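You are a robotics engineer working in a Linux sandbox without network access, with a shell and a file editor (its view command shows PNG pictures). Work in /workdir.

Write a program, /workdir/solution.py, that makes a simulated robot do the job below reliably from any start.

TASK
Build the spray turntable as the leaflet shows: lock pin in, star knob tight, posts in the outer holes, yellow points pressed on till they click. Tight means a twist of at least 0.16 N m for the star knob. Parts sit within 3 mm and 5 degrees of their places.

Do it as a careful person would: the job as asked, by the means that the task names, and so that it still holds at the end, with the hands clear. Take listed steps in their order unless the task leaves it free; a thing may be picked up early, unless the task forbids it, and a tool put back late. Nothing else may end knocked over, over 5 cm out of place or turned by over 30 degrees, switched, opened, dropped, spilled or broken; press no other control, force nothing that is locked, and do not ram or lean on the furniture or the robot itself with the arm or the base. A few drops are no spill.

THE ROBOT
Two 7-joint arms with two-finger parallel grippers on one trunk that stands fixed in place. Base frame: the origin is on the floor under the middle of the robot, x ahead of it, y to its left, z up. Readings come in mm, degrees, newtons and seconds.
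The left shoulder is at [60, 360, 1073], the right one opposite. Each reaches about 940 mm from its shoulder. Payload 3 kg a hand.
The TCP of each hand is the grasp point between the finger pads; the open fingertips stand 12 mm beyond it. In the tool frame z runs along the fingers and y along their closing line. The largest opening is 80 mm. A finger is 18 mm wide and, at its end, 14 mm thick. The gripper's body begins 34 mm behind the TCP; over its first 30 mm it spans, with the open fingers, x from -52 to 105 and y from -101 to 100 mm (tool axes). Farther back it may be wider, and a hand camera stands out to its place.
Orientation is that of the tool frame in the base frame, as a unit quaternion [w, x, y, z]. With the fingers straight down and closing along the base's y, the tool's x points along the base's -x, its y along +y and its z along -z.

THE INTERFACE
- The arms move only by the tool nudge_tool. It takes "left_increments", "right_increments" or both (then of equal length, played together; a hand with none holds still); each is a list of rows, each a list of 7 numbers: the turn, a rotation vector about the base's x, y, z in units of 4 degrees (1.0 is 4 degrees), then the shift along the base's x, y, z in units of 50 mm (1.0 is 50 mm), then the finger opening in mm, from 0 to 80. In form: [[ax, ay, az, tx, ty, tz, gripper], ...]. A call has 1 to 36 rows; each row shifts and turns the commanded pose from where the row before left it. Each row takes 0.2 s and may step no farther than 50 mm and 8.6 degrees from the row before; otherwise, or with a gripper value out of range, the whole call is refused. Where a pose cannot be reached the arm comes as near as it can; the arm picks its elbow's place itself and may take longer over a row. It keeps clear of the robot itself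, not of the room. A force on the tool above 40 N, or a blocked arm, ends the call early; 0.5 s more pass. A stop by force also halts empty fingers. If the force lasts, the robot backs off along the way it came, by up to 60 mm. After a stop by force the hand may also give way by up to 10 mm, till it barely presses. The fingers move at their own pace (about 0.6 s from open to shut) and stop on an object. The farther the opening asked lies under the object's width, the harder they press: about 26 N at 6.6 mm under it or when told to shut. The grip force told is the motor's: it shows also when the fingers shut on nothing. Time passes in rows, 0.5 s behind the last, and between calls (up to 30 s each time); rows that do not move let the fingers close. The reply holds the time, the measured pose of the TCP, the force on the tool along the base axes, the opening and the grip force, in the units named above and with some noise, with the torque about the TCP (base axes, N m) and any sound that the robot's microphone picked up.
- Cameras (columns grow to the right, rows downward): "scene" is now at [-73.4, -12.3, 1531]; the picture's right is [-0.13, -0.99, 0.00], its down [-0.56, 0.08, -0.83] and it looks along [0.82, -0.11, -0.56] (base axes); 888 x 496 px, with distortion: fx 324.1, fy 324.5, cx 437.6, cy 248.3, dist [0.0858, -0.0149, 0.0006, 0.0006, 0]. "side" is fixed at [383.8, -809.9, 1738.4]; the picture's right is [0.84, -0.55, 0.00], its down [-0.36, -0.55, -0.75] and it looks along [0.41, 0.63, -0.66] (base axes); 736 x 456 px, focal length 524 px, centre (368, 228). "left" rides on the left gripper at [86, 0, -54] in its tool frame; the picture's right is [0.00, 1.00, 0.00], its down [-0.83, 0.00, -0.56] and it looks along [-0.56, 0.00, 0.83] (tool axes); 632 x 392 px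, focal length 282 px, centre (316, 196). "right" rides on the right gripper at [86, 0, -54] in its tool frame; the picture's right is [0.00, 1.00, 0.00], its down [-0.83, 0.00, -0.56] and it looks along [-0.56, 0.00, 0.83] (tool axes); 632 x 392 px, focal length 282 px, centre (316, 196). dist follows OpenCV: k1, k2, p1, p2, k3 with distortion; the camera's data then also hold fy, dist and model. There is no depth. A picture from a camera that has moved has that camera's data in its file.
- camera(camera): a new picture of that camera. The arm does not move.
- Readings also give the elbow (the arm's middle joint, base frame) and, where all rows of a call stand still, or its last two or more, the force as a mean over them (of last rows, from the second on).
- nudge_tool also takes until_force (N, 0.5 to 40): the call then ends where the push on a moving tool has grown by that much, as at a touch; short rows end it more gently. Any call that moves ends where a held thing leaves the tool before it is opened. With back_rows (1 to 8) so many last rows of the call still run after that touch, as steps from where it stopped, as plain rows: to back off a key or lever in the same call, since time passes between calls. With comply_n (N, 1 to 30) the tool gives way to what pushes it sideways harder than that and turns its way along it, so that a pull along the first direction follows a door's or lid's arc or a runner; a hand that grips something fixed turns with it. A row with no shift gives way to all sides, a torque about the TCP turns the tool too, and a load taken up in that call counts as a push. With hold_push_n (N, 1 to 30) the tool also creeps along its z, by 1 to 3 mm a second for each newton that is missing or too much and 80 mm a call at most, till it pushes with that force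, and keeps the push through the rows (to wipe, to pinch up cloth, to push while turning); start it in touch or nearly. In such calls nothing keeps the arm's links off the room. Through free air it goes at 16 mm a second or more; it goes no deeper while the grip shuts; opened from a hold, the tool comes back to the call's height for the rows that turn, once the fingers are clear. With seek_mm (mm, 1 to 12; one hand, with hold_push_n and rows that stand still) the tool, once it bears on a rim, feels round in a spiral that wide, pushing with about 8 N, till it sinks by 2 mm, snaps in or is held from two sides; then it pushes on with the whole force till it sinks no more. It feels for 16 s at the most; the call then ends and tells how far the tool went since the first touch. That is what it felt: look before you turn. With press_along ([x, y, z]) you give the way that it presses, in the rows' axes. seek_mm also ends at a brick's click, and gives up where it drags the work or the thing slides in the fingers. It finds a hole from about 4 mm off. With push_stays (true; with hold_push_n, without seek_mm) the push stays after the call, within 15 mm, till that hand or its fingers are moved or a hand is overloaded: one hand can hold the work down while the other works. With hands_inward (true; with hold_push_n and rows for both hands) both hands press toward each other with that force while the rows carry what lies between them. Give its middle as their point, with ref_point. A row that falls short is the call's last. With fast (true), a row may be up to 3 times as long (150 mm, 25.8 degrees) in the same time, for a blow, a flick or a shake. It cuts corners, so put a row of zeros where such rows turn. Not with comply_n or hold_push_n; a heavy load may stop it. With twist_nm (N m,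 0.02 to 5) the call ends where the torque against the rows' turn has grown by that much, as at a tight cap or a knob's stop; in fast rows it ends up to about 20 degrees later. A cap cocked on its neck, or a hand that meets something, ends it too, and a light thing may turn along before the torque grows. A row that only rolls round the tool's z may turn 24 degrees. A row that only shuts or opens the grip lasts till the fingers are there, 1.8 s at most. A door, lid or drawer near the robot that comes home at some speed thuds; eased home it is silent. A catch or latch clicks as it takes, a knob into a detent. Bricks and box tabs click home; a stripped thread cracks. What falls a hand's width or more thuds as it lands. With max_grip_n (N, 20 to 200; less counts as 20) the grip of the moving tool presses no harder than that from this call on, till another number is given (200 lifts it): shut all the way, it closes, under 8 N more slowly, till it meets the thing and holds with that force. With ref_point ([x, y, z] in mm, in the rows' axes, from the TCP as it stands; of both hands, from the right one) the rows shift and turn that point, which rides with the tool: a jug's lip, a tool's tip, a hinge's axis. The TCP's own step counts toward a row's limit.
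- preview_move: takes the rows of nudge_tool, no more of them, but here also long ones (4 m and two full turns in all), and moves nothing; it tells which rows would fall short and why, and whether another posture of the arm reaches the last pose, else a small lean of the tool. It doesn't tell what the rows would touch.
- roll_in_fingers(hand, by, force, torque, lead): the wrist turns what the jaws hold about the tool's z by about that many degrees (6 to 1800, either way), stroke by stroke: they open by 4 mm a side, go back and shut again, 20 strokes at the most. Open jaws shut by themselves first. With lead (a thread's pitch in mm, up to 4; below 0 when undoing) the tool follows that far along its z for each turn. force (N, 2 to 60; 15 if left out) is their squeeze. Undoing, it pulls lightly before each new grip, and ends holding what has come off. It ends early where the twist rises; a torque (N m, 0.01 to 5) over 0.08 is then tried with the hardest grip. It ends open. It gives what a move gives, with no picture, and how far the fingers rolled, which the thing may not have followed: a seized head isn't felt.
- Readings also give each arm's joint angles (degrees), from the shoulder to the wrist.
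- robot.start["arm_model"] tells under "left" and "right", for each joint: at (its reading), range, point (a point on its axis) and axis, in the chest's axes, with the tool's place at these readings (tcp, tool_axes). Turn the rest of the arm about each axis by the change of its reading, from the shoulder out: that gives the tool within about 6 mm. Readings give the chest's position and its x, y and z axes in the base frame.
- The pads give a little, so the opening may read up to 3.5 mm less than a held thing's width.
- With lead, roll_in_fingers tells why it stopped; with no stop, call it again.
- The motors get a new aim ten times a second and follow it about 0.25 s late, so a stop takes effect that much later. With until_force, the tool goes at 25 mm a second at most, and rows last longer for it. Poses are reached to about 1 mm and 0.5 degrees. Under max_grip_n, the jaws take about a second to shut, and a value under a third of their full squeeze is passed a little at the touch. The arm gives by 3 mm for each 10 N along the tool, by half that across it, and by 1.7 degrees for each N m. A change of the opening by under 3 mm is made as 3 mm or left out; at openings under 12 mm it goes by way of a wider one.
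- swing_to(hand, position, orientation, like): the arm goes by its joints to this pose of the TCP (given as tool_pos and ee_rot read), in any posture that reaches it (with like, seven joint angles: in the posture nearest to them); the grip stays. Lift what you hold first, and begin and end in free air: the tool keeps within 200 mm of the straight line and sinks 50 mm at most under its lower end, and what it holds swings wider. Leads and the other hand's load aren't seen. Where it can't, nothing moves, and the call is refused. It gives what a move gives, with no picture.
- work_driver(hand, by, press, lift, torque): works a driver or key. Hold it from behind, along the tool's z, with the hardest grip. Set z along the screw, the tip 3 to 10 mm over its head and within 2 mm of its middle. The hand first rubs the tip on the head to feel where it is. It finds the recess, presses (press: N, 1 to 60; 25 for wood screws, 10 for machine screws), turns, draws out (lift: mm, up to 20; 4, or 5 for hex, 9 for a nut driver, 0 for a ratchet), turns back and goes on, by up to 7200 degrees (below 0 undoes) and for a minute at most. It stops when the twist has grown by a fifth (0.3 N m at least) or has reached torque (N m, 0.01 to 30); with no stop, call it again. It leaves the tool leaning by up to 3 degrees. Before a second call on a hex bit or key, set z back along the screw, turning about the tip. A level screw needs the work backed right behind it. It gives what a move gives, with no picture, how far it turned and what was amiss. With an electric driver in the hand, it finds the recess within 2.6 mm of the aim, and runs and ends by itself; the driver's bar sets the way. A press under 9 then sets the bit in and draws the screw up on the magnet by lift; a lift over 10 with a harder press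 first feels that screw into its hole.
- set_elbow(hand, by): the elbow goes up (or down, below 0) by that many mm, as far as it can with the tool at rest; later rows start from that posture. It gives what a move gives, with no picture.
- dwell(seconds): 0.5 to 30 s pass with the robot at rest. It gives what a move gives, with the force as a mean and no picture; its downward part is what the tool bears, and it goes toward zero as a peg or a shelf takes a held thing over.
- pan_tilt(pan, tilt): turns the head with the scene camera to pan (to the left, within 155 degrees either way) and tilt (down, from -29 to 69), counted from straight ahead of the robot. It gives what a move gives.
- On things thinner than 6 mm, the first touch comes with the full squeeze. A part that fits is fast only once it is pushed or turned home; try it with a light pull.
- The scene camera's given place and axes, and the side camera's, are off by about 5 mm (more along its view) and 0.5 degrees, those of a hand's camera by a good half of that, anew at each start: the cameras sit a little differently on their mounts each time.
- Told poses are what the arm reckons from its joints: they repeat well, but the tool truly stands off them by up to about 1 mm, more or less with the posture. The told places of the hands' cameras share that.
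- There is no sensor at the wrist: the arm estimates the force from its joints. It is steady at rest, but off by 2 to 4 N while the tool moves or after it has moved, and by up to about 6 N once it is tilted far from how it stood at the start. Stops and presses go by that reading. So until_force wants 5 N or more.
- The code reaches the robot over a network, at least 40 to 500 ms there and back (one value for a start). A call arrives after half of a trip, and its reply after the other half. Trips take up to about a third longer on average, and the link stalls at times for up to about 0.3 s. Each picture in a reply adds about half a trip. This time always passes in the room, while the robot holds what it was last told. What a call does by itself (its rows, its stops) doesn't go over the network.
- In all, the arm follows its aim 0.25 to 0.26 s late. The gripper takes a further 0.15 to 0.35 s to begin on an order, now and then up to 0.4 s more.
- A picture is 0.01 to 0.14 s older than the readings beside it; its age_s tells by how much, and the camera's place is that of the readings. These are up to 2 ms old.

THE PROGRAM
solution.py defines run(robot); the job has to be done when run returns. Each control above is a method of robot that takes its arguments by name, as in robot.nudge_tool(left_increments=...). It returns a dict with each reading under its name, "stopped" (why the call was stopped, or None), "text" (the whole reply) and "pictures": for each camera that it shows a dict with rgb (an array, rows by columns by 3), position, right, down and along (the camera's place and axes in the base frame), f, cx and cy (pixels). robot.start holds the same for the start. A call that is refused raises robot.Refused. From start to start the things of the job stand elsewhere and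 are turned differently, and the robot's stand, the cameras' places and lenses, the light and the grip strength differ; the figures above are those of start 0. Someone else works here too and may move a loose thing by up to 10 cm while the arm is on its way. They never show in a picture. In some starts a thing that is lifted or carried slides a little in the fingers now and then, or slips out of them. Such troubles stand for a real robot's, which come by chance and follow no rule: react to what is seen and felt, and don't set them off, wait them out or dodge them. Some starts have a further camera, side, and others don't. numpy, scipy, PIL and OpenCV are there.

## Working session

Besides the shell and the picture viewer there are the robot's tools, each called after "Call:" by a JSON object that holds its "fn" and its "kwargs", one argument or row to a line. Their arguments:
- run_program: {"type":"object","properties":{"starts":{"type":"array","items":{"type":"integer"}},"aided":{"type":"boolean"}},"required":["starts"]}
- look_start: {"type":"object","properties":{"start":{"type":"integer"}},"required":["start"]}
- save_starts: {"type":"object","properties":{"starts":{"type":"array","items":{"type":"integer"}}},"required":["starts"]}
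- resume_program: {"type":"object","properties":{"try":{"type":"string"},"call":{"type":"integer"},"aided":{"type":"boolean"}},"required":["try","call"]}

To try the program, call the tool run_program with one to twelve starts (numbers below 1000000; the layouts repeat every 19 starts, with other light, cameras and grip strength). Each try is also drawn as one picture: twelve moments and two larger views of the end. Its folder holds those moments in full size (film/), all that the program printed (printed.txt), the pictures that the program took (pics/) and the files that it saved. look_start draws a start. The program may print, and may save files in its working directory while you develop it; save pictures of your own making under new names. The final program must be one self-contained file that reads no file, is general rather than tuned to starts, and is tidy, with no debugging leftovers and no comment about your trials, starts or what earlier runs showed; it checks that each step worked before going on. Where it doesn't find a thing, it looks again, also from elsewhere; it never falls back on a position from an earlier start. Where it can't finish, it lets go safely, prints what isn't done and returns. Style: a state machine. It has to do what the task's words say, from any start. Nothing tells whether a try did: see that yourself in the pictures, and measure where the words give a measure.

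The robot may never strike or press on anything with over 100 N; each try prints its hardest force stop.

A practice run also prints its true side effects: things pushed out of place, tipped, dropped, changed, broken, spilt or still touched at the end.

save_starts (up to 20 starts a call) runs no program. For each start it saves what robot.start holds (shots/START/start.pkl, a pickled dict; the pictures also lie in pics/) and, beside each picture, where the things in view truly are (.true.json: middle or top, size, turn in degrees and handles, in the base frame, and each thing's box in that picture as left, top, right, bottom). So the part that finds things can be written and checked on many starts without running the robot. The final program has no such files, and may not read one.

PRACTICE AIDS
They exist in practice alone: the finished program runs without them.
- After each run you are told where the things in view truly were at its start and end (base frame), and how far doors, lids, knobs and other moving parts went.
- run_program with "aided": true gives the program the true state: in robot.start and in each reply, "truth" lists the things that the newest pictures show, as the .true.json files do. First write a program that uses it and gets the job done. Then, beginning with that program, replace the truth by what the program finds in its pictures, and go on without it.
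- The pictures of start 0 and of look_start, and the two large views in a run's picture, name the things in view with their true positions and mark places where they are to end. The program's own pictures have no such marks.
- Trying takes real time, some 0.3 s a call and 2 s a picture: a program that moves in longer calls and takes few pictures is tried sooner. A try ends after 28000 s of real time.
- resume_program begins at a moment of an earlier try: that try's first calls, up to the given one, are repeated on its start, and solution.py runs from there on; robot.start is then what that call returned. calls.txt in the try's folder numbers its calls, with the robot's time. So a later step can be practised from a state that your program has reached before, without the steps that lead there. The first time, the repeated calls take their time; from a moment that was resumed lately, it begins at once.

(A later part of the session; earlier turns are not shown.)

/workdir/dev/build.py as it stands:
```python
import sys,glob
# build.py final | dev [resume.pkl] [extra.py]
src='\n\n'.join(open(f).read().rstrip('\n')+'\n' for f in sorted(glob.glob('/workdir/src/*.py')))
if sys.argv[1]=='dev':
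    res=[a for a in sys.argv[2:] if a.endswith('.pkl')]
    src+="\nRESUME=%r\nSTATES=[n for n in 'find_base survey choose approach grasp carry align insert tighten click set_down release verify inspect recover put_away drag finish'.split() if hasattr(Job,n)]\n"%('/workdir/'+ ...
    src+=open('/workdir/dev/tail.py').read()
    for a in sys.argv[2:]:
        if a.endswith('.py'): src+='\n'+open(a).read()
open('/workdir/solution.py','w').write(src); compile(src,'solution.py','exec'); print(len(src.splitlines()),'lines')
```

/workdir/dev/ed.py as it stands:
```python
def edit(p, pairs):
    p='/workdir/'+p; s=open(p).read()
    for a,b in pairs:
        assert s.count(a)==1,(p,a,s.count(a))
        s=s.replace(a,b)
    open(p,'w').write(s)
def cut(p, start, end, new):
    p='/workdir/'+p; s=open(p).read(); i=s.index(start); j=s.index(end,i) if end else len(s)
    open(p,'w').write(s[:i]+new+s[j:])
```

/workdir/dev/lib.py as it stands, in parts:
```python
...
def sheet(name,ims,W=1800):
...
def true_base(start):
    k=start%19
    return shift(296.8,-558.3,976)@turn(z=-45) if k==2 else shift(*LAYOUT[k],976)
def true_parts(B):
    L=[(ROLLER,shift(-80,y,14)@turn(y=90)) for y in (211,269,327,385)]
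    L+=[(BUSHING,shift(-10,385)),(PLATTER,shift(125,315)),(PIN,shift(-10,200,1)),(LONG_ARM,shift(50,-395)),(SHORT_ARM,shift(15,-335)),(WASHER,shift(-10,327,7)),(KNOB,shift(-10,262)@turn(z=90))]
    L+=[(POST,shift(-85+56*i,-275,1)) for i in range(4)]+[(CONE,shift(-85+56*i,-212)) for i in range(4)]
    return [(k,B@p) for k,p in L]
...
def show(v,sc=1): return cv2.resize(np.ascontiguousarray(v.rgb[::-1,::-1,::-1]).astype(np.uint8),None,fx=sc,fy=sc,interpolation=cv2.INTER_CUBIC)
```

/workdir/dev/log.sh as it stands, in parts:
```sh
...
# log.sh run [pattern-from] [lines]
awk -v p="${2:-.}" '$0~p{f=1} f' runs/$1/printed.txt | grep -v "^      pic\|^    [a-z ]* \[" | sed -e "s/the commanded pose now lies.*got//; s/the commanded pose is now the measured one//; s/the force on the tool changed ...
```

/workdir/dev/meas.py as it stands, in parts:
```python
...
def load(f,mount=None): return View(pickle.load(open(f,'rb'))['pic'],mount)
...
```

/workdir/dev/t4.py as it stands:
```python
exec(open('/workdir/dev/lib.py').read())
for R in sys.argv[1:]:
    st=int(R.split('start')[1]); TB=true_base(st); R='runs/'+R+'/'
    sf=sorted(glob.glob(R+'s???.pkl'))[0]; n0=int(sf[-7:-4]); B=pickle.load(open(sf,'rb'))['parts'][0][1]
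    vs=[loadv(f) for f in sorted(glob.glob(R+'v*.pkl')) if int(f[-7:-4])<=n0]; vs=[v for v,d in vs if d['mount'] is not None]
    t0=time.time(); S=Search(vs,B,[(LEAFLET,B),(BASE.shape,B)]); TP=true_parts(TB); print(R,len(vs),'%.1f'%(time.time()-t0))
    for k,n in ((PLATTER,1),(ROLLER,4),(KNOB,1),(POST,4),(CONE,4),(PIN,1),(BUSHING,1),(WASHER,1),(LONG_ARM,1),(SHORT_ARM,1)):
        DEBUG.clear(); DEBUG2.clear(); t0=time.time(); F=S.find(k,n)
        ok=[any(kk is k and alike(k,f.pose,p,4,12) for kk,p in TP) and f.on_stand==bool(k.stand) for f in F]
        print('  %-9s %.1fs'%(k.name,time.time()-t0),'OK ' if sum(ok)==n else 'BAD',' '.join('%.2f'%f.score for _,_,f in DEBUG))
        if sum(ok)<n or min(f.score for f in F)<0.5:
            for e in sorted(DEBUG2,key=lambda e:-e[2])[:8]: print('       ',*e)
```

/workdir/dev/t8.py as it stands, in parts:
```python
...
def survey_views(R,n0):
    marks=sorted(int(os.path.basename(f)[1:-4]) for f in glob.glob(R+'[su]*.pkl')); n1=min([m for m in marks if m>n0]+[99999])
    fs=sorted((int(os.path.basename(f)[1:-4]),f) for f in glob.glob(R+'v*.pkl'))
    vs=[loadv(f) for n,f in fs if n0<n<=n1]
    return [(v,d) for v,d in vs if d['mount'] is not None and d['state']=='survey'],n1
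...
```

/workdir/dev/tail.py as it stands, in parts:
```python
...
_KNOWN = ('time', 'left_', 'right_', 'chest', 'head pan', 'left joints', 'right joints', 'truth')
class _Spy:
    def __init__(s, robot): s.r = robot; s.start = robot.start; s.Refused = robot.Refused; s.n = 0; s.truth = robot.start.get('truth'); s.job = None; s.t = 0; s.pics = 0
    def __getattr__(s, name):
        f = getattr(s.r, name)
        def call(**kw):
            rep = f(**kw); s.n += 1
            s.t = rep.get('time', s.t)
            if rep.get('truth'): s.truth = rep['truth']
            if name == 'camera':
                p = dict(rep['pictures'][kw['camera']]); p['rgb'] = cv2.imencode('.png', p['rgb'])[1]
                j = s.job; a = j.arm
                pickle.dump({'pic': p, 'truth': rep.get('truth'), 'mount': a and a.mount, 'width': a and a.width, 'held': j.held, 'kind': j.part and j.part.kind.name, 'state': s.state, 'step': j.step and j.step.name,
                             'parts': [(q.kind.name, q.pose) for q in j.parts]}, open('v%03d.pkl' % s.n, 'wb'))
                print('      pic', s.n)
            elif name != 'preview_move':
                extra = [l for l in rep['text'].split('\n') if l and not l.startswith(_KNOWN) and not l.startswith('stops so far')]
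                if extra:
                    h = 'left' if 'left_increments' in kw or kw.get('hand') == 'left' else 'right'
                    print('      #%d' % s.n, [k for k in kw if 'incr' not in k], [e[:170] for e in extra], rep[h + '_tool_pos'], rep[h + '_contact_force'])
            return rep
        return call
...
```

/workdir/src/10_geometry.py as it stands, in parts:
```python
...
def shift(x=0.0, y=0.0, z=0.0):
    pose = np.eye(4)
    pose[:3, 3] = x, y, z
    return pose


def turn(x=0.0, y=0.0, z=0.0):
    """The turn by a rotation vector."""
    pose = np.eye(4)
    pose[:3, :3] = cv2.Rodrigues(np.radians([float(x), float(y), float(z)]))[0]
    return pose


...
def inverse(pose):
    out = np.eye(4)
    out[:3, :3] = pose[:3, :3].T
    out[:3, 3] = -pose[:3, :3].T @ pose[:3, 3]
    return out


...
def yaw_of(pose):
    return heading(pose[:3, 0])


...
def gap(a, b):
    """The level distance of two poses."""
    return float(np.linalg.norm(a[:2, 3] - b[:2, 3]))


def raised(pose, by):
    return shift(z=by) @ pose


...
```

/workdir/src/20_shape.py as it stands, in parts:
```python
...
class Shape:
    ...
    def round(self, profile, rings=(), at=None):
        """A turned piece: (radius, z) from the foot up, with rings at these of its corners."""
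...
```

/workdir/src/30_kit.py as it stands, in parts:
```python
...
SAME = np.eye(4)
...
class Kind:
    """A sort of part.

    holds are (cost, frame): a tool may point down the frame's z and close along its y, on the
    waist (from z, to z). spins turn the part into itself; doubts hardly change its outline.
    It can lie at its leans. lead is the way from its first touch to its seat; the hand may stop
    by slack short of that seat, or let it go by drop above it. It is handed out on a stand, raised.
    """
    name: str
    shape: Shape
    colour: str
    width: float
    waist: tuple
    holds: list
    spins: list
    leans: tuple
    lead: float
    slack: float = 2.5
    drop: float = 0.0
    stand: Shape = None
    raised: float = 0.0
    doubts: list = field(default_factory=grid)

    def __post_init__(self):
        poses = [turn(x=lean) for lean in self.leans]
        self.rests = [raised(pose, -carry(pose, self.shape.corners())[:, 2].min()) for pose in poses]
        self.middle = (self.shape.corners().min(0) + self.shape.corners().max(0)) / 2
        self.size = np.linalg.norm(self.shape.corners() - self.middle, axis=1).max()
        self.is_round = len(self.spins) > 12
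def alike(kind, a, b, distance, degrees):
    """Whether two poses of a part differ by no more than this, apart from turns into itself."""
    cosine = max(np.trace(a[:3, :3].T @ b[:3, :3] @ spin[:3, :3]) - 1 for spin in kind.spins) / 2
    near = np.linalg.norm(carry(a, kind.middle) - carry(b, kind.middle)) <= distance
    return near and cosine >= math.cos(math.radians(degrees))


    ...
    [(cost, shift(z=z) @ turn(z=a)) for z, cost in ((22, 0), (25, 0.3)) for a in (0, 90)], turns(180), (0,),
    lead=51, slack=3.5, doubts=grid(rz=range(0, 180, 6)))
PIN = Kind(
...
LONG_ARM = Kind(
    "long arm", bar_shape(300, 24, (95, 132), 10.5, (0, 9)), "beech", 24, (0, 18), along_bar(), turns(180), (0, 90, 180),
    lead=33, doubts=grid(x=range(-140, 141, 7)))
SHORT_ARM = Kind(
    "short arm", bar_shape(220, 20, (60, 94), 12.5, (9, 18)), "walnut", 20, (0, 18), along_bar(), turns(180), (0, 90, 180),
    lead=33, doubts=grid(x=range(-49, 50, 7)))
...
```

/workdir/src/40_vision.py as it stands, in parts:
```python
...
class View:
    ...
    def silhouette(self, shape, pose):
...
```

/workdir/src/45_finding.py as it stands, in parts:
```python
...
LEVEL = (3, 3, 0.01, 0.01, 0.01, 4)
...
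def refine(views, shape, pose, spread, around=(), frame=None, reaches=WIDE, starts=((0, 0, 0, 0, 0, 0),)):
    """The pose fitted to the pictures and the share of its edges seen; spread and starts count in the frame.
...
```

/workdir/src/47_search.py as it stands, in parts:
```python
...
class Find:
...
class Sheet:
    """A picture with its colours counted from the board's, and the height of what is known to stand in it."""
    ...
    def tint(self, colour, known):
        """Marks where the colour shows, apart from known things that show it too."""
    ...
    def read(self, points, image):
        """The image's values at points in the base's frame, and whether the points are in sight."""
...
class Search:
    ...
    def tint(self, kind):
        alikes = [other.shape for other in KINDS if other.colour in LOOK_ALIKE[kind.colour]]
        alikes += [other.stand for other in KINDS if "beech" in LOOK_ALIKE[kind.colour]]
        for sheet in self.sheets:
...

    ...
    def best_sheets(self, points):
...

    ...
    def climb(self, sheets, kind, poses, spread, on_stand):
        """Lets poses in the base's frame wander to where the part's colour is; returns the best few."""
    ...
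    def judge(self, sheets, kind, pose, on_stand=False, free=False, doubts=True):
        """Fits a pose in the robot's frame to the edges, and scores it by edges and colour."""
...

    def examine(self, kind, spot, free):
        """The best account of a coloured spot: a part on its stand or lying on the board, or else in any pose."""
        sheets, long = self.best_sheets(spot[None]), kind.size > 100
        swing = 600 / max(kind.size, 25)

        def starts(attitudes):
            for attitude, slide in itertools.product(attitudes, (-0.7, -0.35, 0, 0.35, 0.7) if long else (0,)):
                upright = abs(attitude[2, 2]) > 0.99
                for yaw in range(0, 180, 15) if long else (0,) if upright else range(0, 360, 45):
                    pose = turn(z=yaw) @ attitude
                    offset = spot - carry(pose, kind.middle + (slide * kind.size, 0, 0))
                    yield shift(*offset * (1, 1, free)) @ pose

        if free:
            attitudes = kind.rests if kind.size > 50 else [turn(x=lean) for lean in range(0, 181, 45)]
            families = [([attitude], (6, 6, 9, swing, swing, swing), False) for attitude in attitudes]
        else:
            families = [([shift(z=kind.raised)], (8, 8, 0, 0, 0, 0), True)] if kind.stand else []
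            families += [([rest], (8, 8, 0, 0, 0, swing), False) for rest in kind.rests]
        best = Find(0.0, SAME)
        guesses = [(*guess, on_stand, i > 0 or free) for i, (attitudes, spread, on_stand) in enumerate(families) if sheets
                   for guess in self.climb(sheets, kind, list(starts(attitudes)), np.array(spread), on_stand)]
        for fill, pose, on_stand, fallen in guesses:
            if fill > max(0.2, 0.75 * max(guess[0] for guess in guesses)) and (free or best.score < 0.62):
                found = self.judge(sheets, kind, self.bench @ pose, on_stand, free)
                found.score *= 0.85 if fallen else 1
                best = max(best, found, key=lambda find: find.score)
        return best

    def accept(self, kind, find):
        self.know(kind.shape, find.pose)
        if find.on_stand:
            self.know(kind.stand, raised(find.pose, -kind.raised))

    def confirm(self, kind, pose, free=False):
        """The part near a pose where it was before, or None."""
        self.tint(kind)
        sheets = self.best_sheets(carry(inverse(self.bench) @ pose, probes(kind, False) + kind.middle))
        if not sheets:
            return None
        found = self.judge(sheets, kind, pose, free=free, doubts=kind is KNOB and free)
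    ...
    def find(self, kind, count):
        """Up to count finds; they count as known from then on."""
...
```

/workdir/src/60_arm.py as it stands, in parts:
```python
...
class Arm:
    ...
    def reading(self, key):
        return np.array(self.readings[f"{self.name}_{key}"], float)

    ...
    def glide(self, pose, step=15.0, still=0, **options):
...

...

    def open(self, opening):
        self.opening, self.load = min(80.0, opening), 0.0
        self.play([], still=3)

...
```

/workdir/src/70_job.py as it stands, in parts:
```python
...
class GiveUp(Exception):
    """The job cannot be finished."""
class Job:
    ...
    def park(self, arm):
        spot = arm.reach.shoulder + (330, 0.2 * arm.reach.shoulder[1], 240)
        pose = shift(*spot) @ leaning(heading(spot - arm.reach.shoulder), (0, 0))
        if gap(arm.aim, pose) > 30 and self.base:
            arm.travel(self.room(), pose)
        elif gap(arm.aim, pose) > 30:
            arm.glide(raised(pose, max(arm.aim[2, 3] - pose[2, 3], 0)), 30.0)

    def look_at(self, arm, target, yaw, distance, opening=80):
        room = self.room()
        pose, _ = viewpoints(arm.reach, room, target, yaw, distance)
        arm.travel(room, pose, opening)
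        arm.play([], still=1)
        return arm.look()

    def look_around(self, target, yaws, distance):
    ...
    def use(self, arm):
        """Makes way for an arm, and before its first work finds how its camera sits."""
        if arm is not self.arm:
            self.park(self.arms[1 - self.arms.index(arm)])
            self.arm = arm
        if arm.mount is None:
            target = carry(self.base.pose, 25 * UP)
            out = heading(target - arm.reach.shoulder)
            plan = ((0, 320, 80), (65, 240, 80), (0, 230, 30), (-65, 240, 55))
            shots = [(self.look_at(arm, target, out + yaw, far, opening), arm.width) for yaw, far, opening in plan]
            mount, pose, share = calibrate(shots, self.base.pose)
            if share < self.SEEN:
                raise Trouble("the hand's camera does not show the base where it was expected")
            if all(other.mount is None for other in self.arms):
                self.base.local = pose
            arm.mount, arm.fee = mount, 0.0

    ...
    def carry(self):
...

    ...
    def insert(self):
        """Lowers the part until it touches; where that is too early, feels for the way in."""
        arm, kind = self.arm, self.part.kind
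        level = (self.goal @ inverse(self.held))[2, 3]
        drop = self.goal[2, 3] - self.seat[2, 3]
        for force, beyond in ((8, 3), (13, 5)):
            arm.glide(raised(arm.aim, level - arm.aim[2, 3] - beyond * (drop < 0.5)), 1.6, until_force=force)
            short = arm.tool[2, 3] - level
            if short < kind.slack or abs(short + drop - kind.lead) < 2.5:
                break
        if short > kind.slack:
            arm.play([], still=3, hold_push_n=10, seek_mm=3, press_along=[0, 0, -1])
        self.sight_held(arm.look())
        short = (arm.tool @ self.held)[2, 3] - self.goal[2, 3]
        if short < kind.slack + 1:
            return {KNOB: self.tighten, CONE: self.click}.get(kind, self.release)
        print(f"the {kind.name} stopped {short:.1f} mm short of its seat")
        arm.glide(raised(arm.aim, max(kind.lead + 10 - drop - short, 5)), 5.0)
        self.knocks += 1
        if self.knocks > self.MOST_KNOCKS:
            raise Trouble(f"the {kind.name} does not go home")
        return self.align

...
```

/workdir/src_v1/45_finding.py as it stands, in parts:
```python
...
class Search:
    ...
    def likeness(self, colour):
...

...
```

```bash
cd /workdir && V="short arm" python3 dev/t8.py 013_start0 270f | cut -c1-150 | head -24; python3 dev/t4.py 012_start11 | grep -A9 "long arm  \|platter  "; python3 - <<'EOF'
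NORUN=1
exec(open('/workdir/dev/t8.py').read())
ims=[]
for R,n,sl,k,col in (('runs/013_start0/',270,slice(5,8),SHORT_ARM,'walnut'),('runs/012_start11/',0,slice(-2,None),LONG_ARM,'beech')):
  TB=true_base(int(R[:-1].split('start')[1])); W=[p for kk,p in true_parts(TB) if kk is k][0]
  vs,_=survey_views(R,n)
  for v,d in vs[sl]:
    S=Sheet(v,TB); S.tint(col,[]); print(np.median(S.colours[v.silhouette(k.shape,W)],axis=0), refine([v],k.shape,W,LEVEL)[1])
    ims.append(np.vstack([show(v),np.dstack([np.uint8(S.likeness[::-1,::-1]*255)]*3)]))
sheet('a',ims,1900)
EOF
```

```text
270f 10 views 18s missing [] wrong ['NEW short arm [  14. -335.    9.] lean 180'] dropped []
     star  0.57 post 0.66 post 0.68 post 0.64 post 0.67 point 0.75 point 0.81 point 0.77 point 0.90 lock  0.75 washe 0.06 washe 0.59 long  0.75 short 
        short arm 0.0 0.24 0.64 0.12 True False False [125.81  16.97   9.29] 0
        short arm 0.0 0.23 0.57 0.24 True False False [134.1   14.34   9.29] 0
        short arm 0.0 0.26 0.45 0.19 True False False [119.53  36.39   9.81] 90
        short arm 0.0 0.24 0.65 0.1 True False False [121.97  15.43  10.13] 90
        short arm 0.0 0.24 0.73 0.34 True False False [134.41  28.33   8.71] 180
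        short arm 0.2 0.21 0.51 0.05 True False False [117.51  -8.31   8.71] 180
        short arm 0.05 0.1 0.5 0.22 True False False [12.97 52.17  9.29] 0
        short arm 0.0 0.1 0.38 0.29 True False False [61.07 57.08  9.29] 0
        short arm 0.0 0.11 0.58 0.07 True False False [151.51  21.78  10.03] 90
        short arm 0.08 0.14 0.48 0.12 True False False [29.89 77.82 10.03] 90
        short arm 0.09 0.15 0.53 0.04 True False False [27.94 82.46  8.71] 180
        short arm 0.0 0.13 0.48 0.26 True False False [67.07 52.46  8.71] 180
        short arm 0.31 0.37 0.93 0.31 True False False [   8.28 -334.58   10.05] 90
        short arm 0.49 0.57 0.92 0.28 True False False [  19.98 -334.75    8.71] 180
        short arm 0.49 0.57 0.92 0.28 True False False [  19.98 -334.76    8.71] 180
        short arm 0.0 0.25 0.74 0.16 True True False [127.54  24.57   7.58] 5
        short arm 0.16 0.25 0.68 0.14 True True False [116.43  42.42  27.49] 36
        short arm 0.0 0.25 0.76 0.49 True True False [136.92  28.98  15.05] 88
        short arm 0.16 0.26 0.71 0.23 True True False [115.93  23.89  25.08] 65
        short arm 0.0 0.26 0.61 0.15 True True False [110.31  13.37  29.14] 173
        short arm 0.0 0.26 0.75 0.26 True True False [135.79  33.36   3.84] 166
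        short arm 0.0 0.1 0.45 0.24 True True False [ 8.63 10.88 12.83] 19
  platter   2.9s OK  0.35 0.35 0.19 0.55
  roller    1.6s OK  0.50 0.55 0.50 0.57
        roller 0.57 0.57 0.85 0.0 True False False [-78.8  385.45  13.81] 90
        roller 0.55 0.55 0.92 0.0 True False False [-78.97 269.02  13.81] 90
        roller 0.5 0.5 0.88 0.0 True False False [-78.97 210.79  13.81] 90
        roller 0.5 0.5 0.91 0.0 True False False [-78.85 327.34  13.81] 90
        roller 0.33 0.33 0.76 0.01 True False False [-78.86 385.87  13.02] 39
        roller 0.32 0.32 0.78 0.01 True False False [-77.46 269.24  13.02] 39
        roller 0.32 0.32 0.76 0.02 True False False [-81.13 327.44  13.02] 39
        roller 0.31 0.31 0.72 0.02 True False False [-80.8  210.56  13.02] 39
--
  long arm  1.5s BAD 0.47
        long arm 0.55 0.55 0.58 0.04 True False False [  52.79 -394.44    8.09] 180
        long arm 0.24 0.27 0.58 0.25 True False False [  44.95 -390.78   12.64] 90
        long arm 0.22 0.22 0.74 0.09 True False False [  43.45 -396.04   12.68] 90
        long arm 0.13 0.14 0.69 0.18 True False False [ 118.13 -395.42    9.91] 0
        long arm 0.13 0.14 0.65 0.11 True False False [  76.49 -396.34    8.09] 180
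        long arm 0.12 0.13 0.72 0.21 True False False [ 111.95 -396.95    9.91] 0
  short arm 0.6s OK  0.68
[-0.14  0.14 -0.08] 0.6699921470430937
[-0.14  0.14 -0.07] 0.6733041894172939
[-0.04  0.11 -0.01] 0.6806097760005152
[ 0.58 -0.04  0.01] 0.4218000215820386
[ 0.5  -0.03  0.01] 0.5228485575639641
```

```bash
cd /workdir && python3 - <<'EOF'
exec(open('dev/ed.py').read())
cut('src/47_search.py','    def examine(','    def accept(','''    def examine(self, kind, spot, free):
        """The best account of a coloured spot: a part on its stand or lying on the board, or else in any pose."""
        sheets, long = self.best_sheets(spot[None]), kind.size > 100
        swing = 600 / max(kind.size, 25)
        judged, best = [], Find(0.0, SAME)

        def centred(pose, point, slide=0.0):
            return shift(*(point - carry(pose, kind.middle + (slide * kind.size, 0, 0))) * (1, 1, free)) @ pose

        def starts(attitudes):
            for attitude, slide in itertools.product(attitudes, (-0.7, -0.35, 0, 0.35, 0.7) if long else (0,)):
                upright = abs(attitude[2, 2]) > 0.99
                for yaw in range(0, 180, 15) if long else (0,) if upright else range(0, 360, 45):
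                    yield centred(turn(z=yaw) @ attitude, spot, slide)

        def better(pose, on_stand, as_handed_out):
            if best.score > 0.62 and not free or any(alike(kind, pose, other, 2, 8) for other in judged):
                return best
            judged.append(pose)
            found = self.judge(sheets, kind, self.bench @ pose, on_stand, free)
            found.score *= 1 if as_handed_out else 0.85
            return max(best, found, key=lambda find: find.score)

        if free:
            attitudes = kind.rests if kind.size > 50 else [turn(x=lean) for lean in range(0, 181, 45)]
            families = [([attitude], (6, 6, 9, swing, swing, swing), False) for attitude in attitudes]
        else:
            families = [([shift(z=kind.raised)], (8, 8, 0, 0, 0, 0), True)] if kind.stand else []
            families += [([rest], (8, 8, 0, 0, 0, swing), False) for rest in kind.rests]
        guesses = [(*guess, on_stand, i == 0 and not free) for i, (attitudes, spread, on_stand) in enumerate(families)
                   if sheets for guess in self.climb(sheets, kind, list(starts(attitudes)), np.array(spread), on_stand)]
        for fill, *guess in guesses:
            if fill > max(0.2, 0.75 * max(other[0] for other in guesses)):
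                best = better(*guess)
        if not free and not best.on_stand and best.score > 0.2:
            lying = inverse(self.bench) @ best.pose
            for rest, yaw in itertools.product(kind.rests, (yaw_of(lying), yaw_of(lying) + 180)):
                pose = centred(turn(z=yaw) @ rest, carry(lying, kind.middle))
                best = better(pose, False, rest is kind.rests[0] and not kind.stand)
        return best

''')
EOF
python3 dev/t8.py 013_start0 270f 314f; for r in 012_start1 012_start11; do python3 dev/t4.py $r | grep -v "^    "| tr '\n' ' ' | tr -s ' '; echo; done
```

```text
270f 10 views 13s missing [] wrong [] dropped []
     star  0.57 post 0.66 post 0.68 post 0.64 post 0.67 point 0.75 point 0.81 point 0.77 point 0.90 lock  0.75 washe 0.06 washe 0.59 long  0.75 short 0.17 short 0.08 short 0.63
314f 10 views 14s missing [] wrong [] dropped []
     star  0.60 post 0.65 post 0.68 post 0.68 post 0.69 point 0.85 point 0.87 point 0.85 point 0.85 lock  0.74 washe 0.63 long  0.02 long  0.55 short 0.00 short 0.73
runs/012_start1/ 4 0.1 platter 0.6s OK 0.70 roller 2.9s OK 0.46 0.53 0.52 0.00 0.59 star knob 0.2s OK 0.76 post 0.6s OK 0.77 0.75 0.70 0.79 point 0.7s OK 0.84 0.87 0.90 0.91 lock pin 0.2s OK 0.75 bushing 0.2s OK 0.83 washer 0.1s OK 0.74 long arm 0.9s OK 0.85 short arm 1.5s OK 0.00 0.76 
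runs/012_start11/ 4 0.1 platter 4.3s OK 0.35 0.35 0.19 0.55 roller 2.3s OK 0.50 0.55 0.50 0.57 star knob 0.2s OK 0.72 post 0.6s OK 0.75 0.73 0.75 0.86 point 0.6s OK 0.88 0.88 0.85 0.89 lock pin 0.2s OK 0.73 bushing 0.1s OK 0.64 washer 0.1s OK 0.68 long arm 2.0s OK 0.66 short arm 0.6s OK 0.68 
```

```bash
cd /workdir && grep "out of reach\|did not reach" runs/013_start0/printed.txt | cut -c1-220 | head -12; python3 - <<'EOF'
import pickle
s=pickle.load(open('/workdir/shots/0/start.pkl','rb'))
for a in ('left','right'): print(s['arm_model'][a]['range'], s['arm_model'][a]['axis'])
EOF
sed -n '425,432p' runs/013_start0/calls.txt | cut -c1-250; ls runs/013_start0 | grep -v pkl
```

```text
      #380 [] ['left hand out of reach, approached as far as the arm can: row 1 (row 1: joint 1 at its end (1 is at the shoulder); short by 8.0 mm and 2.0 degrees)'] [659.9, -15.9, 1181.9] [-0.7, 0.3, -0.6]
      #427 [] ['left hand out of reach, approached as far as the arm can: row 1 (row 1: joint 1 at its end (1 is at the shoulder); short by 4.0 mm and 4.0 degrees)'] [688.8, 6.6, 1176.0] [-0.2, 0.2, 0.7]
survey: the left arm did not reach its pose
survey: the left arm did not reach its pose
      #447 [] ['left hand out of reach, approached as far as the arm can: row 6 (row 6: joint 1 at its end (1 is at the shoulder); short by 7.0 mm and 3.0 degrees)'] [695.5, 17.1, 1177.9] [-0.4, 0.3, -0.9]
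survey: the left arm did not reach its pose
      #557 [] ['left hand out of reach, approached as far as the arm can: row 1 (row 1: joint 1 at its end (1 is at the shoulder); short by 5.0 mm and 6.0 degrees)'] [690.0, 6.0, 1173.6] [-0.9, 0.2, -0.4]
survey: the left arm did not reach its pose
      #621 [] ['left hand out of reach, approached as far as the arm can: row 6 (row 6: joint 1 at its end (1 is at the shoulder); short by 8.0 mm and 3.0 degrees)'] [695.9, 18.3, 1178.5] [-2.1, 1.2, -0.7]
survey: the left arm did not reach its pose
      #687 [] ['left hand out of reach, approached as far as the arm can: row 8 (row 8: joint 1 at its end (1 is at the shoulder); short by 4.0 mm and 3.0 degrees)'] [665.0, -12.8, 1177.9] [-0.2, -1.3, -1.2]
survey: the left arm did not reach its pose
[[-164.0, 164.0], [-99.0, 99.0], [-164.0, 164.0], [6.0, 174.0], [-164.0, 164.0], [-33.0, 179.0], [-209.0, 119.0]] [[0.0, 0.0, -1.0], [0.1542, 0.988, 0.0], [0.0541, -0.0084, -0.9985], [0.2119, 0.9773, 0.0032], [-0.9772, 0.212, -0.0099], [0.212, 0.9773, 0.0], [-0.0005, 0.0001, 1.0]]
[[-164.0, 164.0], [-99.0, 99.0], [-164.0, 164.0], [6.0, 174.0], [-164.0, 164.0], [-33.0, 179.0], [-209.0, 119.0]] [[0.0, 0.0, 1.0], [-0.2594, 0.9658, 0.0], [-0.3116, -0.0837, 0.9465], [-0.3946, 0.9176, -0.0488], [0.9135, 0.3975, 0.0871], [-0.399, 0.9169, 0.0006], [-0.0014, 0.0001, -1.0]]
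425 736.9 s camera
426 738.2 s nudge_tool
427 739.2 s nudge_tool
428 740.3 s nudge_tool
429 742.5 s nudge_tool
430 743.6 s nudge_tool
431 746.9 s nudge_tool
432 748.1 s nudge_tool
calls.txt
film
film.png
pics
printed.txt
solution.py
```

```bash
cd /workdir && python3 - <<'EOF'
exec(open('dev/ed.py').read())
edit('src/30_kit.py',[('''by slack short of that seat, or let it go by drop above it. It is handed out on a stand, raised.''','''by slack short of that seat, or let it go by drop above it; one that catches does so within that
    slack. It is handed out on a stand, raised.'''),
('''    drop: float = 0.0
''','''    drop: float = 0.0
    catches: bool = False
'''),
('lead=51, slack=3.5, doubts','lead=51, catches=True, doubts')])
edit('src/60_arm.py',[('''    def open(self, opening):''','''    def is_wound_up(self):
        return np.abs(self.reading("joint angles")[[0, 2, 4]]).max() > 115

    def unwind(self):
        """Takes the middle posture for the pose that the tool has; this needs free air."""
        self.readings = self.robot.swing_to(hand=self.name, position=self.reading("tool_pos").tolist(),
                                            orientation=self.reading("ee_rot").tolist(), like=[0, 0, 0, 90, 0, 90, 0])
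        self.aim = self.tool

    def open(self, opening):''')])
edit('src/70_job.py',[('''        elif gap(arm.aim, pose) > 30:
            arm.glide(raised(pose, max(arm.aim[2, 3] - pose[2, 3], 0)), 30.0)

    def look_at(self, arm, target, yaw, distance, opening=80):
        room = self.room()
''','''        elif gap(arm.aim, pose) > 30:
            arm.glide(raised(pose, max(arm.aim[2, 3] - pose[2, 3], 0)), 30.0)
        if arm.is_wound_up():
            arm.unwind()

    def look_at(self, arm, target, yaw, distance, opening=80):
        if arm.is_wound_up():
            self.park(arm)
        room = self.room()
'''),
('''            self.arm = arm
        if arm.mount is None:''','''            self.arm = arm
        if arm.is_wound_up():
            self.park(arm)
        if arm.mount is None:'''),
('''        if short > kind.slack:
            arm.play''','''        if short > kind.slack or kind.catches:
            arm.play'''),
])
edit('dev/tail.py',[('''                print('      pic', s.n)
''','''                print('      pic', s.n); s.pics += 1
                if s.pics == MOST_PICS: raise GiveUp('dev: too many pictures')
'''),
('''                if extra:
''','''                for h in ('left', 'right'):
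                    q = np.array(rep.get(h + '_joint angles', [0] * 7))
                    if (h + '_increments' in kw or kw.get('hand') == h) and (np.abs(q[[0, 2, 4]]).max() > 100 or name == 'swing_to'): print('      JOINTS #%d' % s.n, name, h, q.round())
                if extra:
'''),
('''class _Spy:''','''MOST_PICS = 190
Job.MOST_TROUBLES = 12
class _Spy:''')])
EOF
python3 dev/build.py dev runs/013_start0/s188.pkl
```

```text
2020 lines
```

Call:
{"fn": "resume_program", "kwargs": {
  "try": "013_start0",
  "call": 188,
  "aided": true
}}

```text
start 0: the program ran to its end; ended at 1560 s after 648 calls; force stops 0; side effects: tt post2 is still touched; picture: runs/014_start0/film.png
truly, at the start (base frame, mm): nylon roller middle [675.0, 300.0, 990.0], turned -89.0 degrees; nylon roller middle [675.0, 242.0, 990.0], turned -89.0 degrees; nylon roller middle [675.0, 184.0, 990.0], turned -89.0 degrees; nylon roller middle [675.0, 126.0, 990.0], turned -89.0 degrees; bronze bushing middle [745.0, 300.0, 996.0], turned -90.0 degrees; platter middle [880.0, 230.0, 994.0], turned -90.0 degrees; long arm middle [805.0, -480.0, 985.0], turned 0.0 degrees; short arm middle [770.0, -420.0, 985.0], turned 0.0 degrees; thick washer middle [745.0, 242.0, 985.0], turned -90.0 degrees; lock pin middle [745.0, 115.0, 1000.0], turned -90.0 degrees; riser post middle [670.0, -360.0, 999.0], turned -90.0 degrees; riser post middle [726.0, -360.0, 999.0], turned -90.0 degrees; riser post middle [782.0, -360.0, 999.0], turned -90.0 degrees; riser post middle [838.0, -360.0, 999.0], turned -90.0 degrees; star knob middle [745.0, 177.0, 989.0], turned -90.0 degrees; cone point middle [670.0, -297.0, 993.0], turned -90.0 degrees
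truly, at the end (base frame, mm): nylon roller middle [756.0, -23.0, 1008.0], turned 0.0 degrees; nylon roller middle [693.0, -85.0, 1008.0], turned -91.0 degrees; nylon roller middle [755.0, -147.0, 1008.0], turned -1.0 degrees; nylon roller middle [817.0, -85.0, 1008.0], turned 90.0 degrees; bronze bushing middle [755.0, -85.0, 1012.0], turned -99.0 degrees; platter middle [756.0, -86.0, 1040.0], turned -92.0 degrees; long arm middle [755.0, -86.0, 1049.0], turned 88.0 degrees; short arm middle [755.0, -85.0, 1048.0], turned -2.0 degrees; thick washer middle [756.0, -85.0, 1059.0], turned -100.0 degrees; lock pin middle [703.0, -136.0, 1023.0], turned -90.0 degrees; riser post middle [670.0, -360.0, 999.0], turned -90.0 degrees; riser post middle [726.0, -360.0, 999.0], turned -90.0 degrees; riser post middle [394.0, -432.0, 1305.0], turned 168.0 degrees; riser post middle [838.0, -360.0, 999.0], turned -90.0 degrees; star knob middle [755.0, -85.0, 1075.0], turned -74.0 degrees; cone point middle [670.0, -297.0, 993.0], turned -90.0 degrees
0.19] tilt 0
grasp: the fingers stopped at 27.9 mm, not at 20
[745 t1408 c0.0] recover 
      pic 749
      pic 753
      pic 757
[757 t1423 c1.2] survey 

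  SEARCH  missing []
    base [755.2  -84.9  976.19] yaw 0.09 left [ 0.45 -0.2   4.31 -0.11 -0.19  0.23] right [ 0.11 -0.52 -1.53 -0.43 -0.1   0.35]
[757 t1423 c2.5] choose == post 1 in its outer hole: right cost 7.7 grip [ 0.  0. 25.] yaw 90 lean 20 -> yaw -167 lean 20 mounting True
      pic 760
      approach q0.75 d [-1.42  1.49  0.  ] r [ 0. -0. -0.]
[760 t1430 c0.2] approach err [0.18 1.05 0.18] tilt 0
grasp: the fingers stopped at 27.9 mm, not at 20
[767 t1443 c0.0] recover 
      pic 771
      pic 775
      pic 779
[779 t1460 c1.0] survey 

  SEARCH  missing []
    base [755.2  -84.9  976.19] yaw 0.09 left [ 0.45 -0.2   4.31 -0.11 -0.19  0.23] right [ 0.11 -0.52 -1.53 -0.43 -0.1   0.35]
[779 t1460 c2.3] choose == post 1 in its outer hole: right cost 7.7 grip [ 0.  0. 25.] yaw 90 lean 20 -> yaw -167 lean 20 mounting True
      pic 782
      approach q0.78 d [-0.86  0.64  0.  ] r [ 0. -0. -0.]
[782 t1466 c0.2] approach err [0.15 1.05 0.18] tilt 0
grasp: the fingers stopped at 27.9 mm, not at 20
[790 t1481 c0.0] recover 
      pic 794
      pic 798
      pic 802
[802 t1497 c1.0] survey 

  SEARCH  missing []
    base [755.2  -84.9  976.19] yaw 0.09 left [ 0.45 -0.2   4.31 -0.11 -0.19  0.23] right [ 0.11 -0.52 -1.53 -0.43 -0.1   0.35]
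[802 t1497 c2.2] choose == post 1 in its outer hole: right cost 7.7 grip [ 0.  0. 25.] yaw 90 lean 20 -> yaw -167 lean 20 mounting True
      pic 805
      approach q0.78 d [-0.69  0.42  0.  ] r [ 0.  0. -0.]
[805 t1504 c0.2] approach err [0.28 1.07 0.18] tilt 0
grasp: the fingers stopped at 28.1 mm, not at 20
[812 t1517 c0.0] recover 
      pic 816
      pic 820
      pic 824
[824 t1534 c1.1] survey 

  SEARCH  missing []
    base [755.2  -84.9  976.19] yaw 0.09 left [ 0.45 -0.2   4.31 -0.11 -0.19  0.23] right [ 0.11 -0.52 -1.53 -0.43 -0.1   0.35]
[824 t1534 c2.4] choose == post 1 in its outer hole: right cost 7.7 grip [ 0.  0. 25.] yaw 90 lean 20 -> yaw -167 lean 20 mounting True
      pic 827
      approach q0.76 d [-0.73  0.76  0.  ] r [ 0. -0. -0.]
[827 t1542 c0.2] approach err [0.33 1.13 0.18] tilt 0
grasp: the fingers stopped at 28.1 mm, not at 20
[836 t1560 c0.1] finish 
not done: post 1 in its outer hole; post 2 in its outer hole; post 3 in its outer hole; post 4 in its outer hole; point 1 clicked on; point 2 clicked on; point 3 clicked on; point 4 clicked on
```

```bash
cd /workdir; grep -v "^      pic\|sight_\|stroke to" runs/014_start0/printed.txt | sed -e "s/the commanded pose now lies.*got//; s/the commanded pose is now the measured one//; s/the force on the tool changed by as much as was asked/TOUCH/; s/it sank and bears again, or is held from two sides/SANK/; s/the torque grew by the amount asked/TWIST/" | cut -c1-200 | head -130
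```

```text
[188 t0 c0.7] choose == platter on the bushing: left cost 9.2 grip [-2.75  0.   29.76] yaw -0 lean 30 -> yaw 0 lean 30 mounting True
      approach q0.43 d [ 0.01 -0.23  0.  ] r [ 0.   -0.   -0.07]
[194 t337 c0.5] approach err [0.77 0.18 0.05] tilt 0
[199 t346 c0.0] grasp w 51.7 gf 26 q [  5.  42.   6.  76. -15.  33.  19.]
[202 t354 c0.2] carry 
[208 t362 c0.8] align inhand [ 0.19 -0.04 -1.08  0.14 -0.5   0.06] seat [-0.36  0.1  -0.35]
      #209 ['until_force'] ["stopped in row 36 (left hand): TOUCH; "] [752.4, -84.4, 1058.6] [0.6, -2.2, -1.9]
      #210 ['until_force'] ["stopped in row 9 (left hand): TOUCH; "] [752.0, -84.4, 1058.1] [0.9, -1.6, -2.2]
      #211 ['hold_push_n', 'seek_mm', 'press_along'] ['the left tool went since the first touch: [3.1, -0.8, -6.5]', 'stopped in row 3 (left hand): SANK; '] [755.0, -85.5, 1051.7] [-2.1, -1.4, -1.2]
[212 t382 c0.8] insert inhand [ 0.5   0.12 -1.7   0.52 -1.26  0.15] seat [-0.36  0.1  -0.35] at [ 1.71 -0.59  1.35] q [ 30.  42.   8.  67. -28.  50.  49.]
[215 t387 c0.0] release 
      verify q0.49 d [ 0.79 -0.44  1.09] r [-0.   -0.22 -0.44]
platter on the bushing: off by [ 0.8 -0.4  1.1], share 0.49
[216 t387 c0.1] verify 
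[216 t387 c0.7] choose == lock pin in: right cost 8.0 grip [-1.03  0.   45.82] yaw 45 lean 20 -> yaw 45 lean 20 mounting True
      JOINTS #220 nudge_tool right [-123.  -58.  130.   50.   49.   68.  -26.]
      approach q0.80 d [-0.96  2.27  0.  ] r [-0.  0. -0.]
[221 t404 c0.4] approach err [0.02 1.75 0.2 ] tilt 0
      JOINTS #222 nudge_tool right [-123.  -58.  130.   50.   49.   68.  -26.]
      JOINTS #223 nudge_tool right [-123.  -57.  129.   50.   49.   68.  -26.]
      JOINTS #224 nudge_tool right [-123.  -57.  130.   51.   49.   68.  -27.]
      JOINTS #225 nudge_tool right [-120.  -58.  130.   56.   51.   63.  -29.]
      JOINTS #226 nudge_tool right [-120.  -58.  130.   56.   51.   63.  -29.]
      JOINTS #227 nudge_tool right [-120.  -58.  130.   56.   51.   63.  -29.]
[227 t414 c0.0] grasp w 16.8 gf 26 q [-120.  -58.  130.   56.   51.   63.  -29.]
      JOINTS #228 nudge_tool right [-121.  -58.  130.   55.   51.   64.  -29.]
      JOINTS #229 nudge_tool right [-122.  -57.  129.   52.   50.   68.  -27.]
      JOINTS #230 nudge_tool right [-109.  -26.  118.  102.   42.   54.  -52.]
[230 t420 c0.1] carry 
      JOINTS #232 nudge_tool right [-108.  -26.  118.  102.   42.   54.  -52.]
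      JOINTS #233 nudge_tool right [-108.  -26.  117.  103.   42.   53.  -52.]
      JOINTS #234 nudge_tool right [-108.  -26.  117.  103.   42.   53.  -52.]
      JOINTS #235 nudge_tool right [-108.  -26.  117.  102.   42.   53.  -52.]
      JOINTS #236 nudge_tool right [-108.  -26.  117.  102.   42.   53.  -52.]
[236 t427 c0.4] align inhand [ 0.35  0.12  0.12 -0.    0.12  0.  ] seat [-2.06 -0.72 -0.13]
      JOINTS #237 nudge_tool right [-110.  -29.  120.  104.   46.   50.  -55.]
      #237 ['until_force'] ["stopped in row 25 (right hand): TOUCH; "] [702.0, -137.4, 1047.1] [-0.7, 0.4, 4.1]
[238 t433 c0.3] insert inhand [ 0.64  0.17 -0.02 -0.04 -0.12  0.01] seat [-2.06 -0.72 -0.13] at [0.81 0.55 1.03] q [-110.  -29.  120.  104.   46.   50.  -55.]
      JOINTS #239 nudge_tool right [-110.  -29.  120.  104.   46.   50.  -55.]
      JOINTS #240 nudge_tool right [-109.  -28.  118.  104.   45.   51.  -54.]
      JOINTS #241 nudge_tool right [-107.  -26.  116.  102.   43.   54.  -52.]
[241 t438 c0.0] release 
      verify q0.80 d [-0.05  0.03  1.46] r [-0.47  0.14  0.  ]
lock pin in: off by [-0.1  0.   1.5], share 0.80
[242 t438 c0.1] verify 
[242 t438 c0.4] choose == long arm in the hub: right cost 4.8 grip [42.  0. 17.] yaw -0 lean 10 -> yaw 90 lean 10 mounting True
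      JOINTS #243 nudge_tool right [-107.  -26.  116.  102.   43.   54.  -52.]
      approach q0.51 d [-0.63  2.27  0.  ] r [-0.   -0.    0.08]
[247 t452 c0.4] approach err [-0.07  1.68  0.19] tilt 0
[253 t462 c0.0] grasp w 23.6 gf 26 q [-35.  54.  45.  63. -38.  66.   6.]
[256 t470 c0.1] carry 
[262 t476 c0.2] align inhand [-0.27  0.17 -0.19 -0.   -0.29  0.05] seat [0.4  0.46 0.37]
[264 t482 c0.1] insert inhand [ 0.16  0.28 -0.55  0.   -0.1   0.33] seat [0.4  0.46 0.37] at [-0.84 -0.25  0.08] q [ -9.  56.  61.  60. -39.  80. -50.]
[267 t488 c0.0] release 
      verify q0.85 d [-0.4   0.07  0.02] r [0.11 0.04 0.51]
long arm in the hub: off by [-0.4  0.1  0. ], share 0.85
[268 t488 c0.2] verify 
[268 t488 c0.4] choose == short arm in the hub: right cost 2.6 grip [42.  0. 17.] yaw -0 lean 0 -> yaw 178 lean 0 mounting True
      approach q0.62 d [0.01 1.63 0.  ] r [ 0.   -0.    0.04]
[271 t494 c0.2] approach err [0.72 1.22 0.19] tilt 0
[276 t504 c0.0] grasp w 19.6 gf 26 q [-30.  51.  43.  64. -33.  76.  10.]
[279 t512 c0.1] carry 
[285 t518 c0.2] align inhand [ 0.49  0.13 -0.5  -0.01 -0.1   0.11] seat [ 0.98 -0.39  0.4 ]
      #286 ['until_force'] ["stopped in row 24 (right hand): TOUCH; "] [713.4, -83.4, 1064.2] [-0.4, -1.4, 0.0]
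the short arm stopped 13.4 mm short of its seat
[289 t529 c0.3] insert inhand [ 6.45  0.28 -4.29  0.11 11.56  0.67] seat [ 0.98 -0.39  0.4 ] at [ 8.36 -0.69 37.25] q [ -20.   52.   73.   72.  -49.   88. -133.]
[290 t529 c0.1] align inhand [ 0.  0. -0.  0.  0.  0.] seat [ 0.98 -0.39  0.4 ]
[293 t537 c0.1] carry 
[299 t543 c0.1] align inhand [-0.04 -0.02  0.07  0.01  0.04  0.02] seat [1.95 0.95 0.16]
      #300 ['until_force'] ["stopped in row 18 (right hand): TOUCH; "] [800.6, -85.0, 1071.6] [-0.2, -1.2, 0.5]
      #301 ['until_force'] ["stopped in row 10 (right hand): TOUCH; "] [800.4, -85.6, 1067.8] [-0.1, 0.1, 0.7]
      #302 ['hold_push_n', 'seek_mm', 'press_along'] ['the right tool went since the first touch: [-3.6, -0.4, -11.1]', 'stopped in row 3 (right hand): SANK; '] [797.2, -86.0, 1057.0] [0.0, 0.0, 1.0]
[303 t555 c0.3] insert inhand [  7.45   0.22   1.86   0.02 -29.13  -0.05] seat [1.95 0.95 0.16] at [  2.33  -1.11 -19.8 ] q [ -3.  48.  43.  61. -38.  72.  36.]
[306 t560 c0.0] release 
      verify q0.76 d [-0.16  0.1  -0.78] r [-0.42 -0.35 -0.14]
short arm in the hub: off by [-0.2  0.1 -0.8], share 0.76
[307 t560 c0.2] verify 
[307 t560 c0.6] choose == washer on the spindle: left cost 13.8 grip [0.  0.  9.7] yaw -15 lean 20 -> yaw -30 lean 20 mounting True
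      approach q0.55 d [-0.34  0.1   0.  ] r [-0. -0. -0.]
[312 t574 c0.4] approach err [0.32 0.09 0.2 ] tilt 0
[318 t584 c0.0] grasp w 28.1 gf 26 q [ 14.  22.  -5. 108.   7.  30. -10.]
[321 t591 c0.1] carry 
[327 t597 c0.2] align inhand [-0.36 -0.12 -0.36 -0.01  1.5   0.  ] seat [ 0.87 -0.49 -0.02]
[329 t600 c0.2] insert inhand [ 1.93  0.21 -1.91  0.12  5.56 -0.05] seat [ 0.87 -0.49 -0.02] at [-2.74  1.86  0.51] q [32. 43.  2. 61. -2. 54.  4.]
[332 t605 c0.0] release 
      verify q0.61 d [-0.05  0.37  0.46] r [-0.91 -1.12 -0.  ]
washer on the spindle: off by [-0.   0.4  0.5], share 0.61
[333 t605 c0.1] verify 
[333 t605 c0.5] choose == star knob tight: left cost 7.5 grip [ 0.  0. 23.] yaw -31 lean 30 -> yaw 0 lean 30 mounting True
      approach q0.47 d [-0.01 -0.18  0.  ] r [-0.   -0.    1.08]
[336 t610 c0.3] approach err [ 0.22 -0.06  0.6 ] tilt 0
[342 t620 c0.0] grasp w 34.7 gf 26 q [ 10.  22.   5. 110.  17.  20. -30.]
[345 t626 c0.1] carry 
[351 t633 c0.1] align inhand [-0.43 -0.62 -0.35  0.05  0.21 -0.03] seat [1.61 0.12 0.04]
      #352 ['until_force'] ["stopped in row 9 (left hand): TOUCH; "] [756.1, -84.5, 1096.8] [0.0, 0.3, -1.4]
      #353 ['hold_push_n', 'seek_mm', 'press_along'] ['the left tool went since the first touch: [-0.1, -0.2, -2.8]', 'stopped in row 3 (left hand): SANK; '] [755.4, -84.9, 1093.3] [-3.2, 1.0, -1.3]
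[354 t640 c0.3] insert inhand [-0.42 -0.74 -0.57  0.09  0.72 -0.05] seat [1.61 0.12 0.04] at [-1.43 -0.88  0.77] q [ 43.  41. -12.  65. -12.  50.  42.]
      #523 ['twist_nm'] ['stopped in row 4 (left hand): TWIST; '] [755.5, -85.2, 1093.3] [0.0, -1.5, 1.3]
      #527 ['twist_nm'] ['stopped in row 2 (left hand): TWIST; '] [755.6, -85.2, 1093.2] [-0.1, 1.5, 1.5]
      #531 ['twist_nm'] ['stopped in row 2 (left hand): TWIST; '] [755.8, -85.3, 1093.1] [1.3, 0.6, 1.1]
the knob holds against 0.33 N m
[532 t1053 c1.1] tighten 
[534 t1056 c0.0] release 
      verify q0.45 d [ 0.04  0.08 -0.77] r [-0.45 -0.65 43.75]
star knob tight: off by [ 0.   0.1 -0.8], share 0.45
[535 t1056 c0.1] verify 
[535 t1056 c2.5] choose == post 1 in its outer hole: right cost 7.7 grip [ 0.  0. 25.] yaw 90 lean 20 -> yaw -167 lean 20 mounting True
      approach q0.77 d [-1.08  0.92  0.  ] r [ 0.   -0.   -0.01]
[540 t1073 c0.3] approach err [0.24 1.15 0.18] tilt 0
grasp: the fingers stopped at 27.9 mm, not at 20
[547 t1086 c0.0] recover 
[559 t1102 c1.4] survey 
    point [  84.27 -211.51   17.  ] lean 0 err [169.81   0.73   0.18] tilt 0
  SEARCH point 0.84 missing []
    base [755.2  -84.9  976.19] yaw 0.09 left [ 0.45 -0.2   4.31 -0.11 -0.19  0.23] right [ 0.11 -0.52 -1.53 -0.43 -0.1   0.35]
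[559 t1102 c2.5] choose == post 1 in its outer hole: right cost 7.7 grip [ 0.  0. 25.] yaw 90 lean 20 -> yaw -167 lean 20 mounting True
      approach q0.78 d [-0.68  0.59 -0.  ] r [ 0. -0. -0.]
[562 t1109 c0.2] approach err [0.28 1.16 0.18] tilt 0
grasp: the fingers stopped at 27.9 mm, not at 20
[572 t1126 c0.0] recover 
[584 t1143 c1.1] survey 

  SEARCH  missing []
    base [755.2  -84.9  976.19] yaw 0.09 left [ 0.45 -0.2   4.31 -0.11 -0.19  0.23] right [ 0.11 -0.52 -1.53 -0.43 -0.1   0.35]
[584 t1143 c2.3] choose == post 1 in its outer hole: right cost 7.7 grip [ 0.  0. 25.] yaw 90 lean 20 -> yaw -167 lean 20 mounting True
      approach q0.76 d [-1.    1.01  0.  ] r [ 0.   -0.   -0.01]
[587 t1151 c0.2] approach err [0.01 1.32 0.18] tilt 0
grasp: the fingers stopped at 27.9 mm, not at 20
[599 t1170 c0.0] recover 
[611 t1186 c1.1] survey 
```

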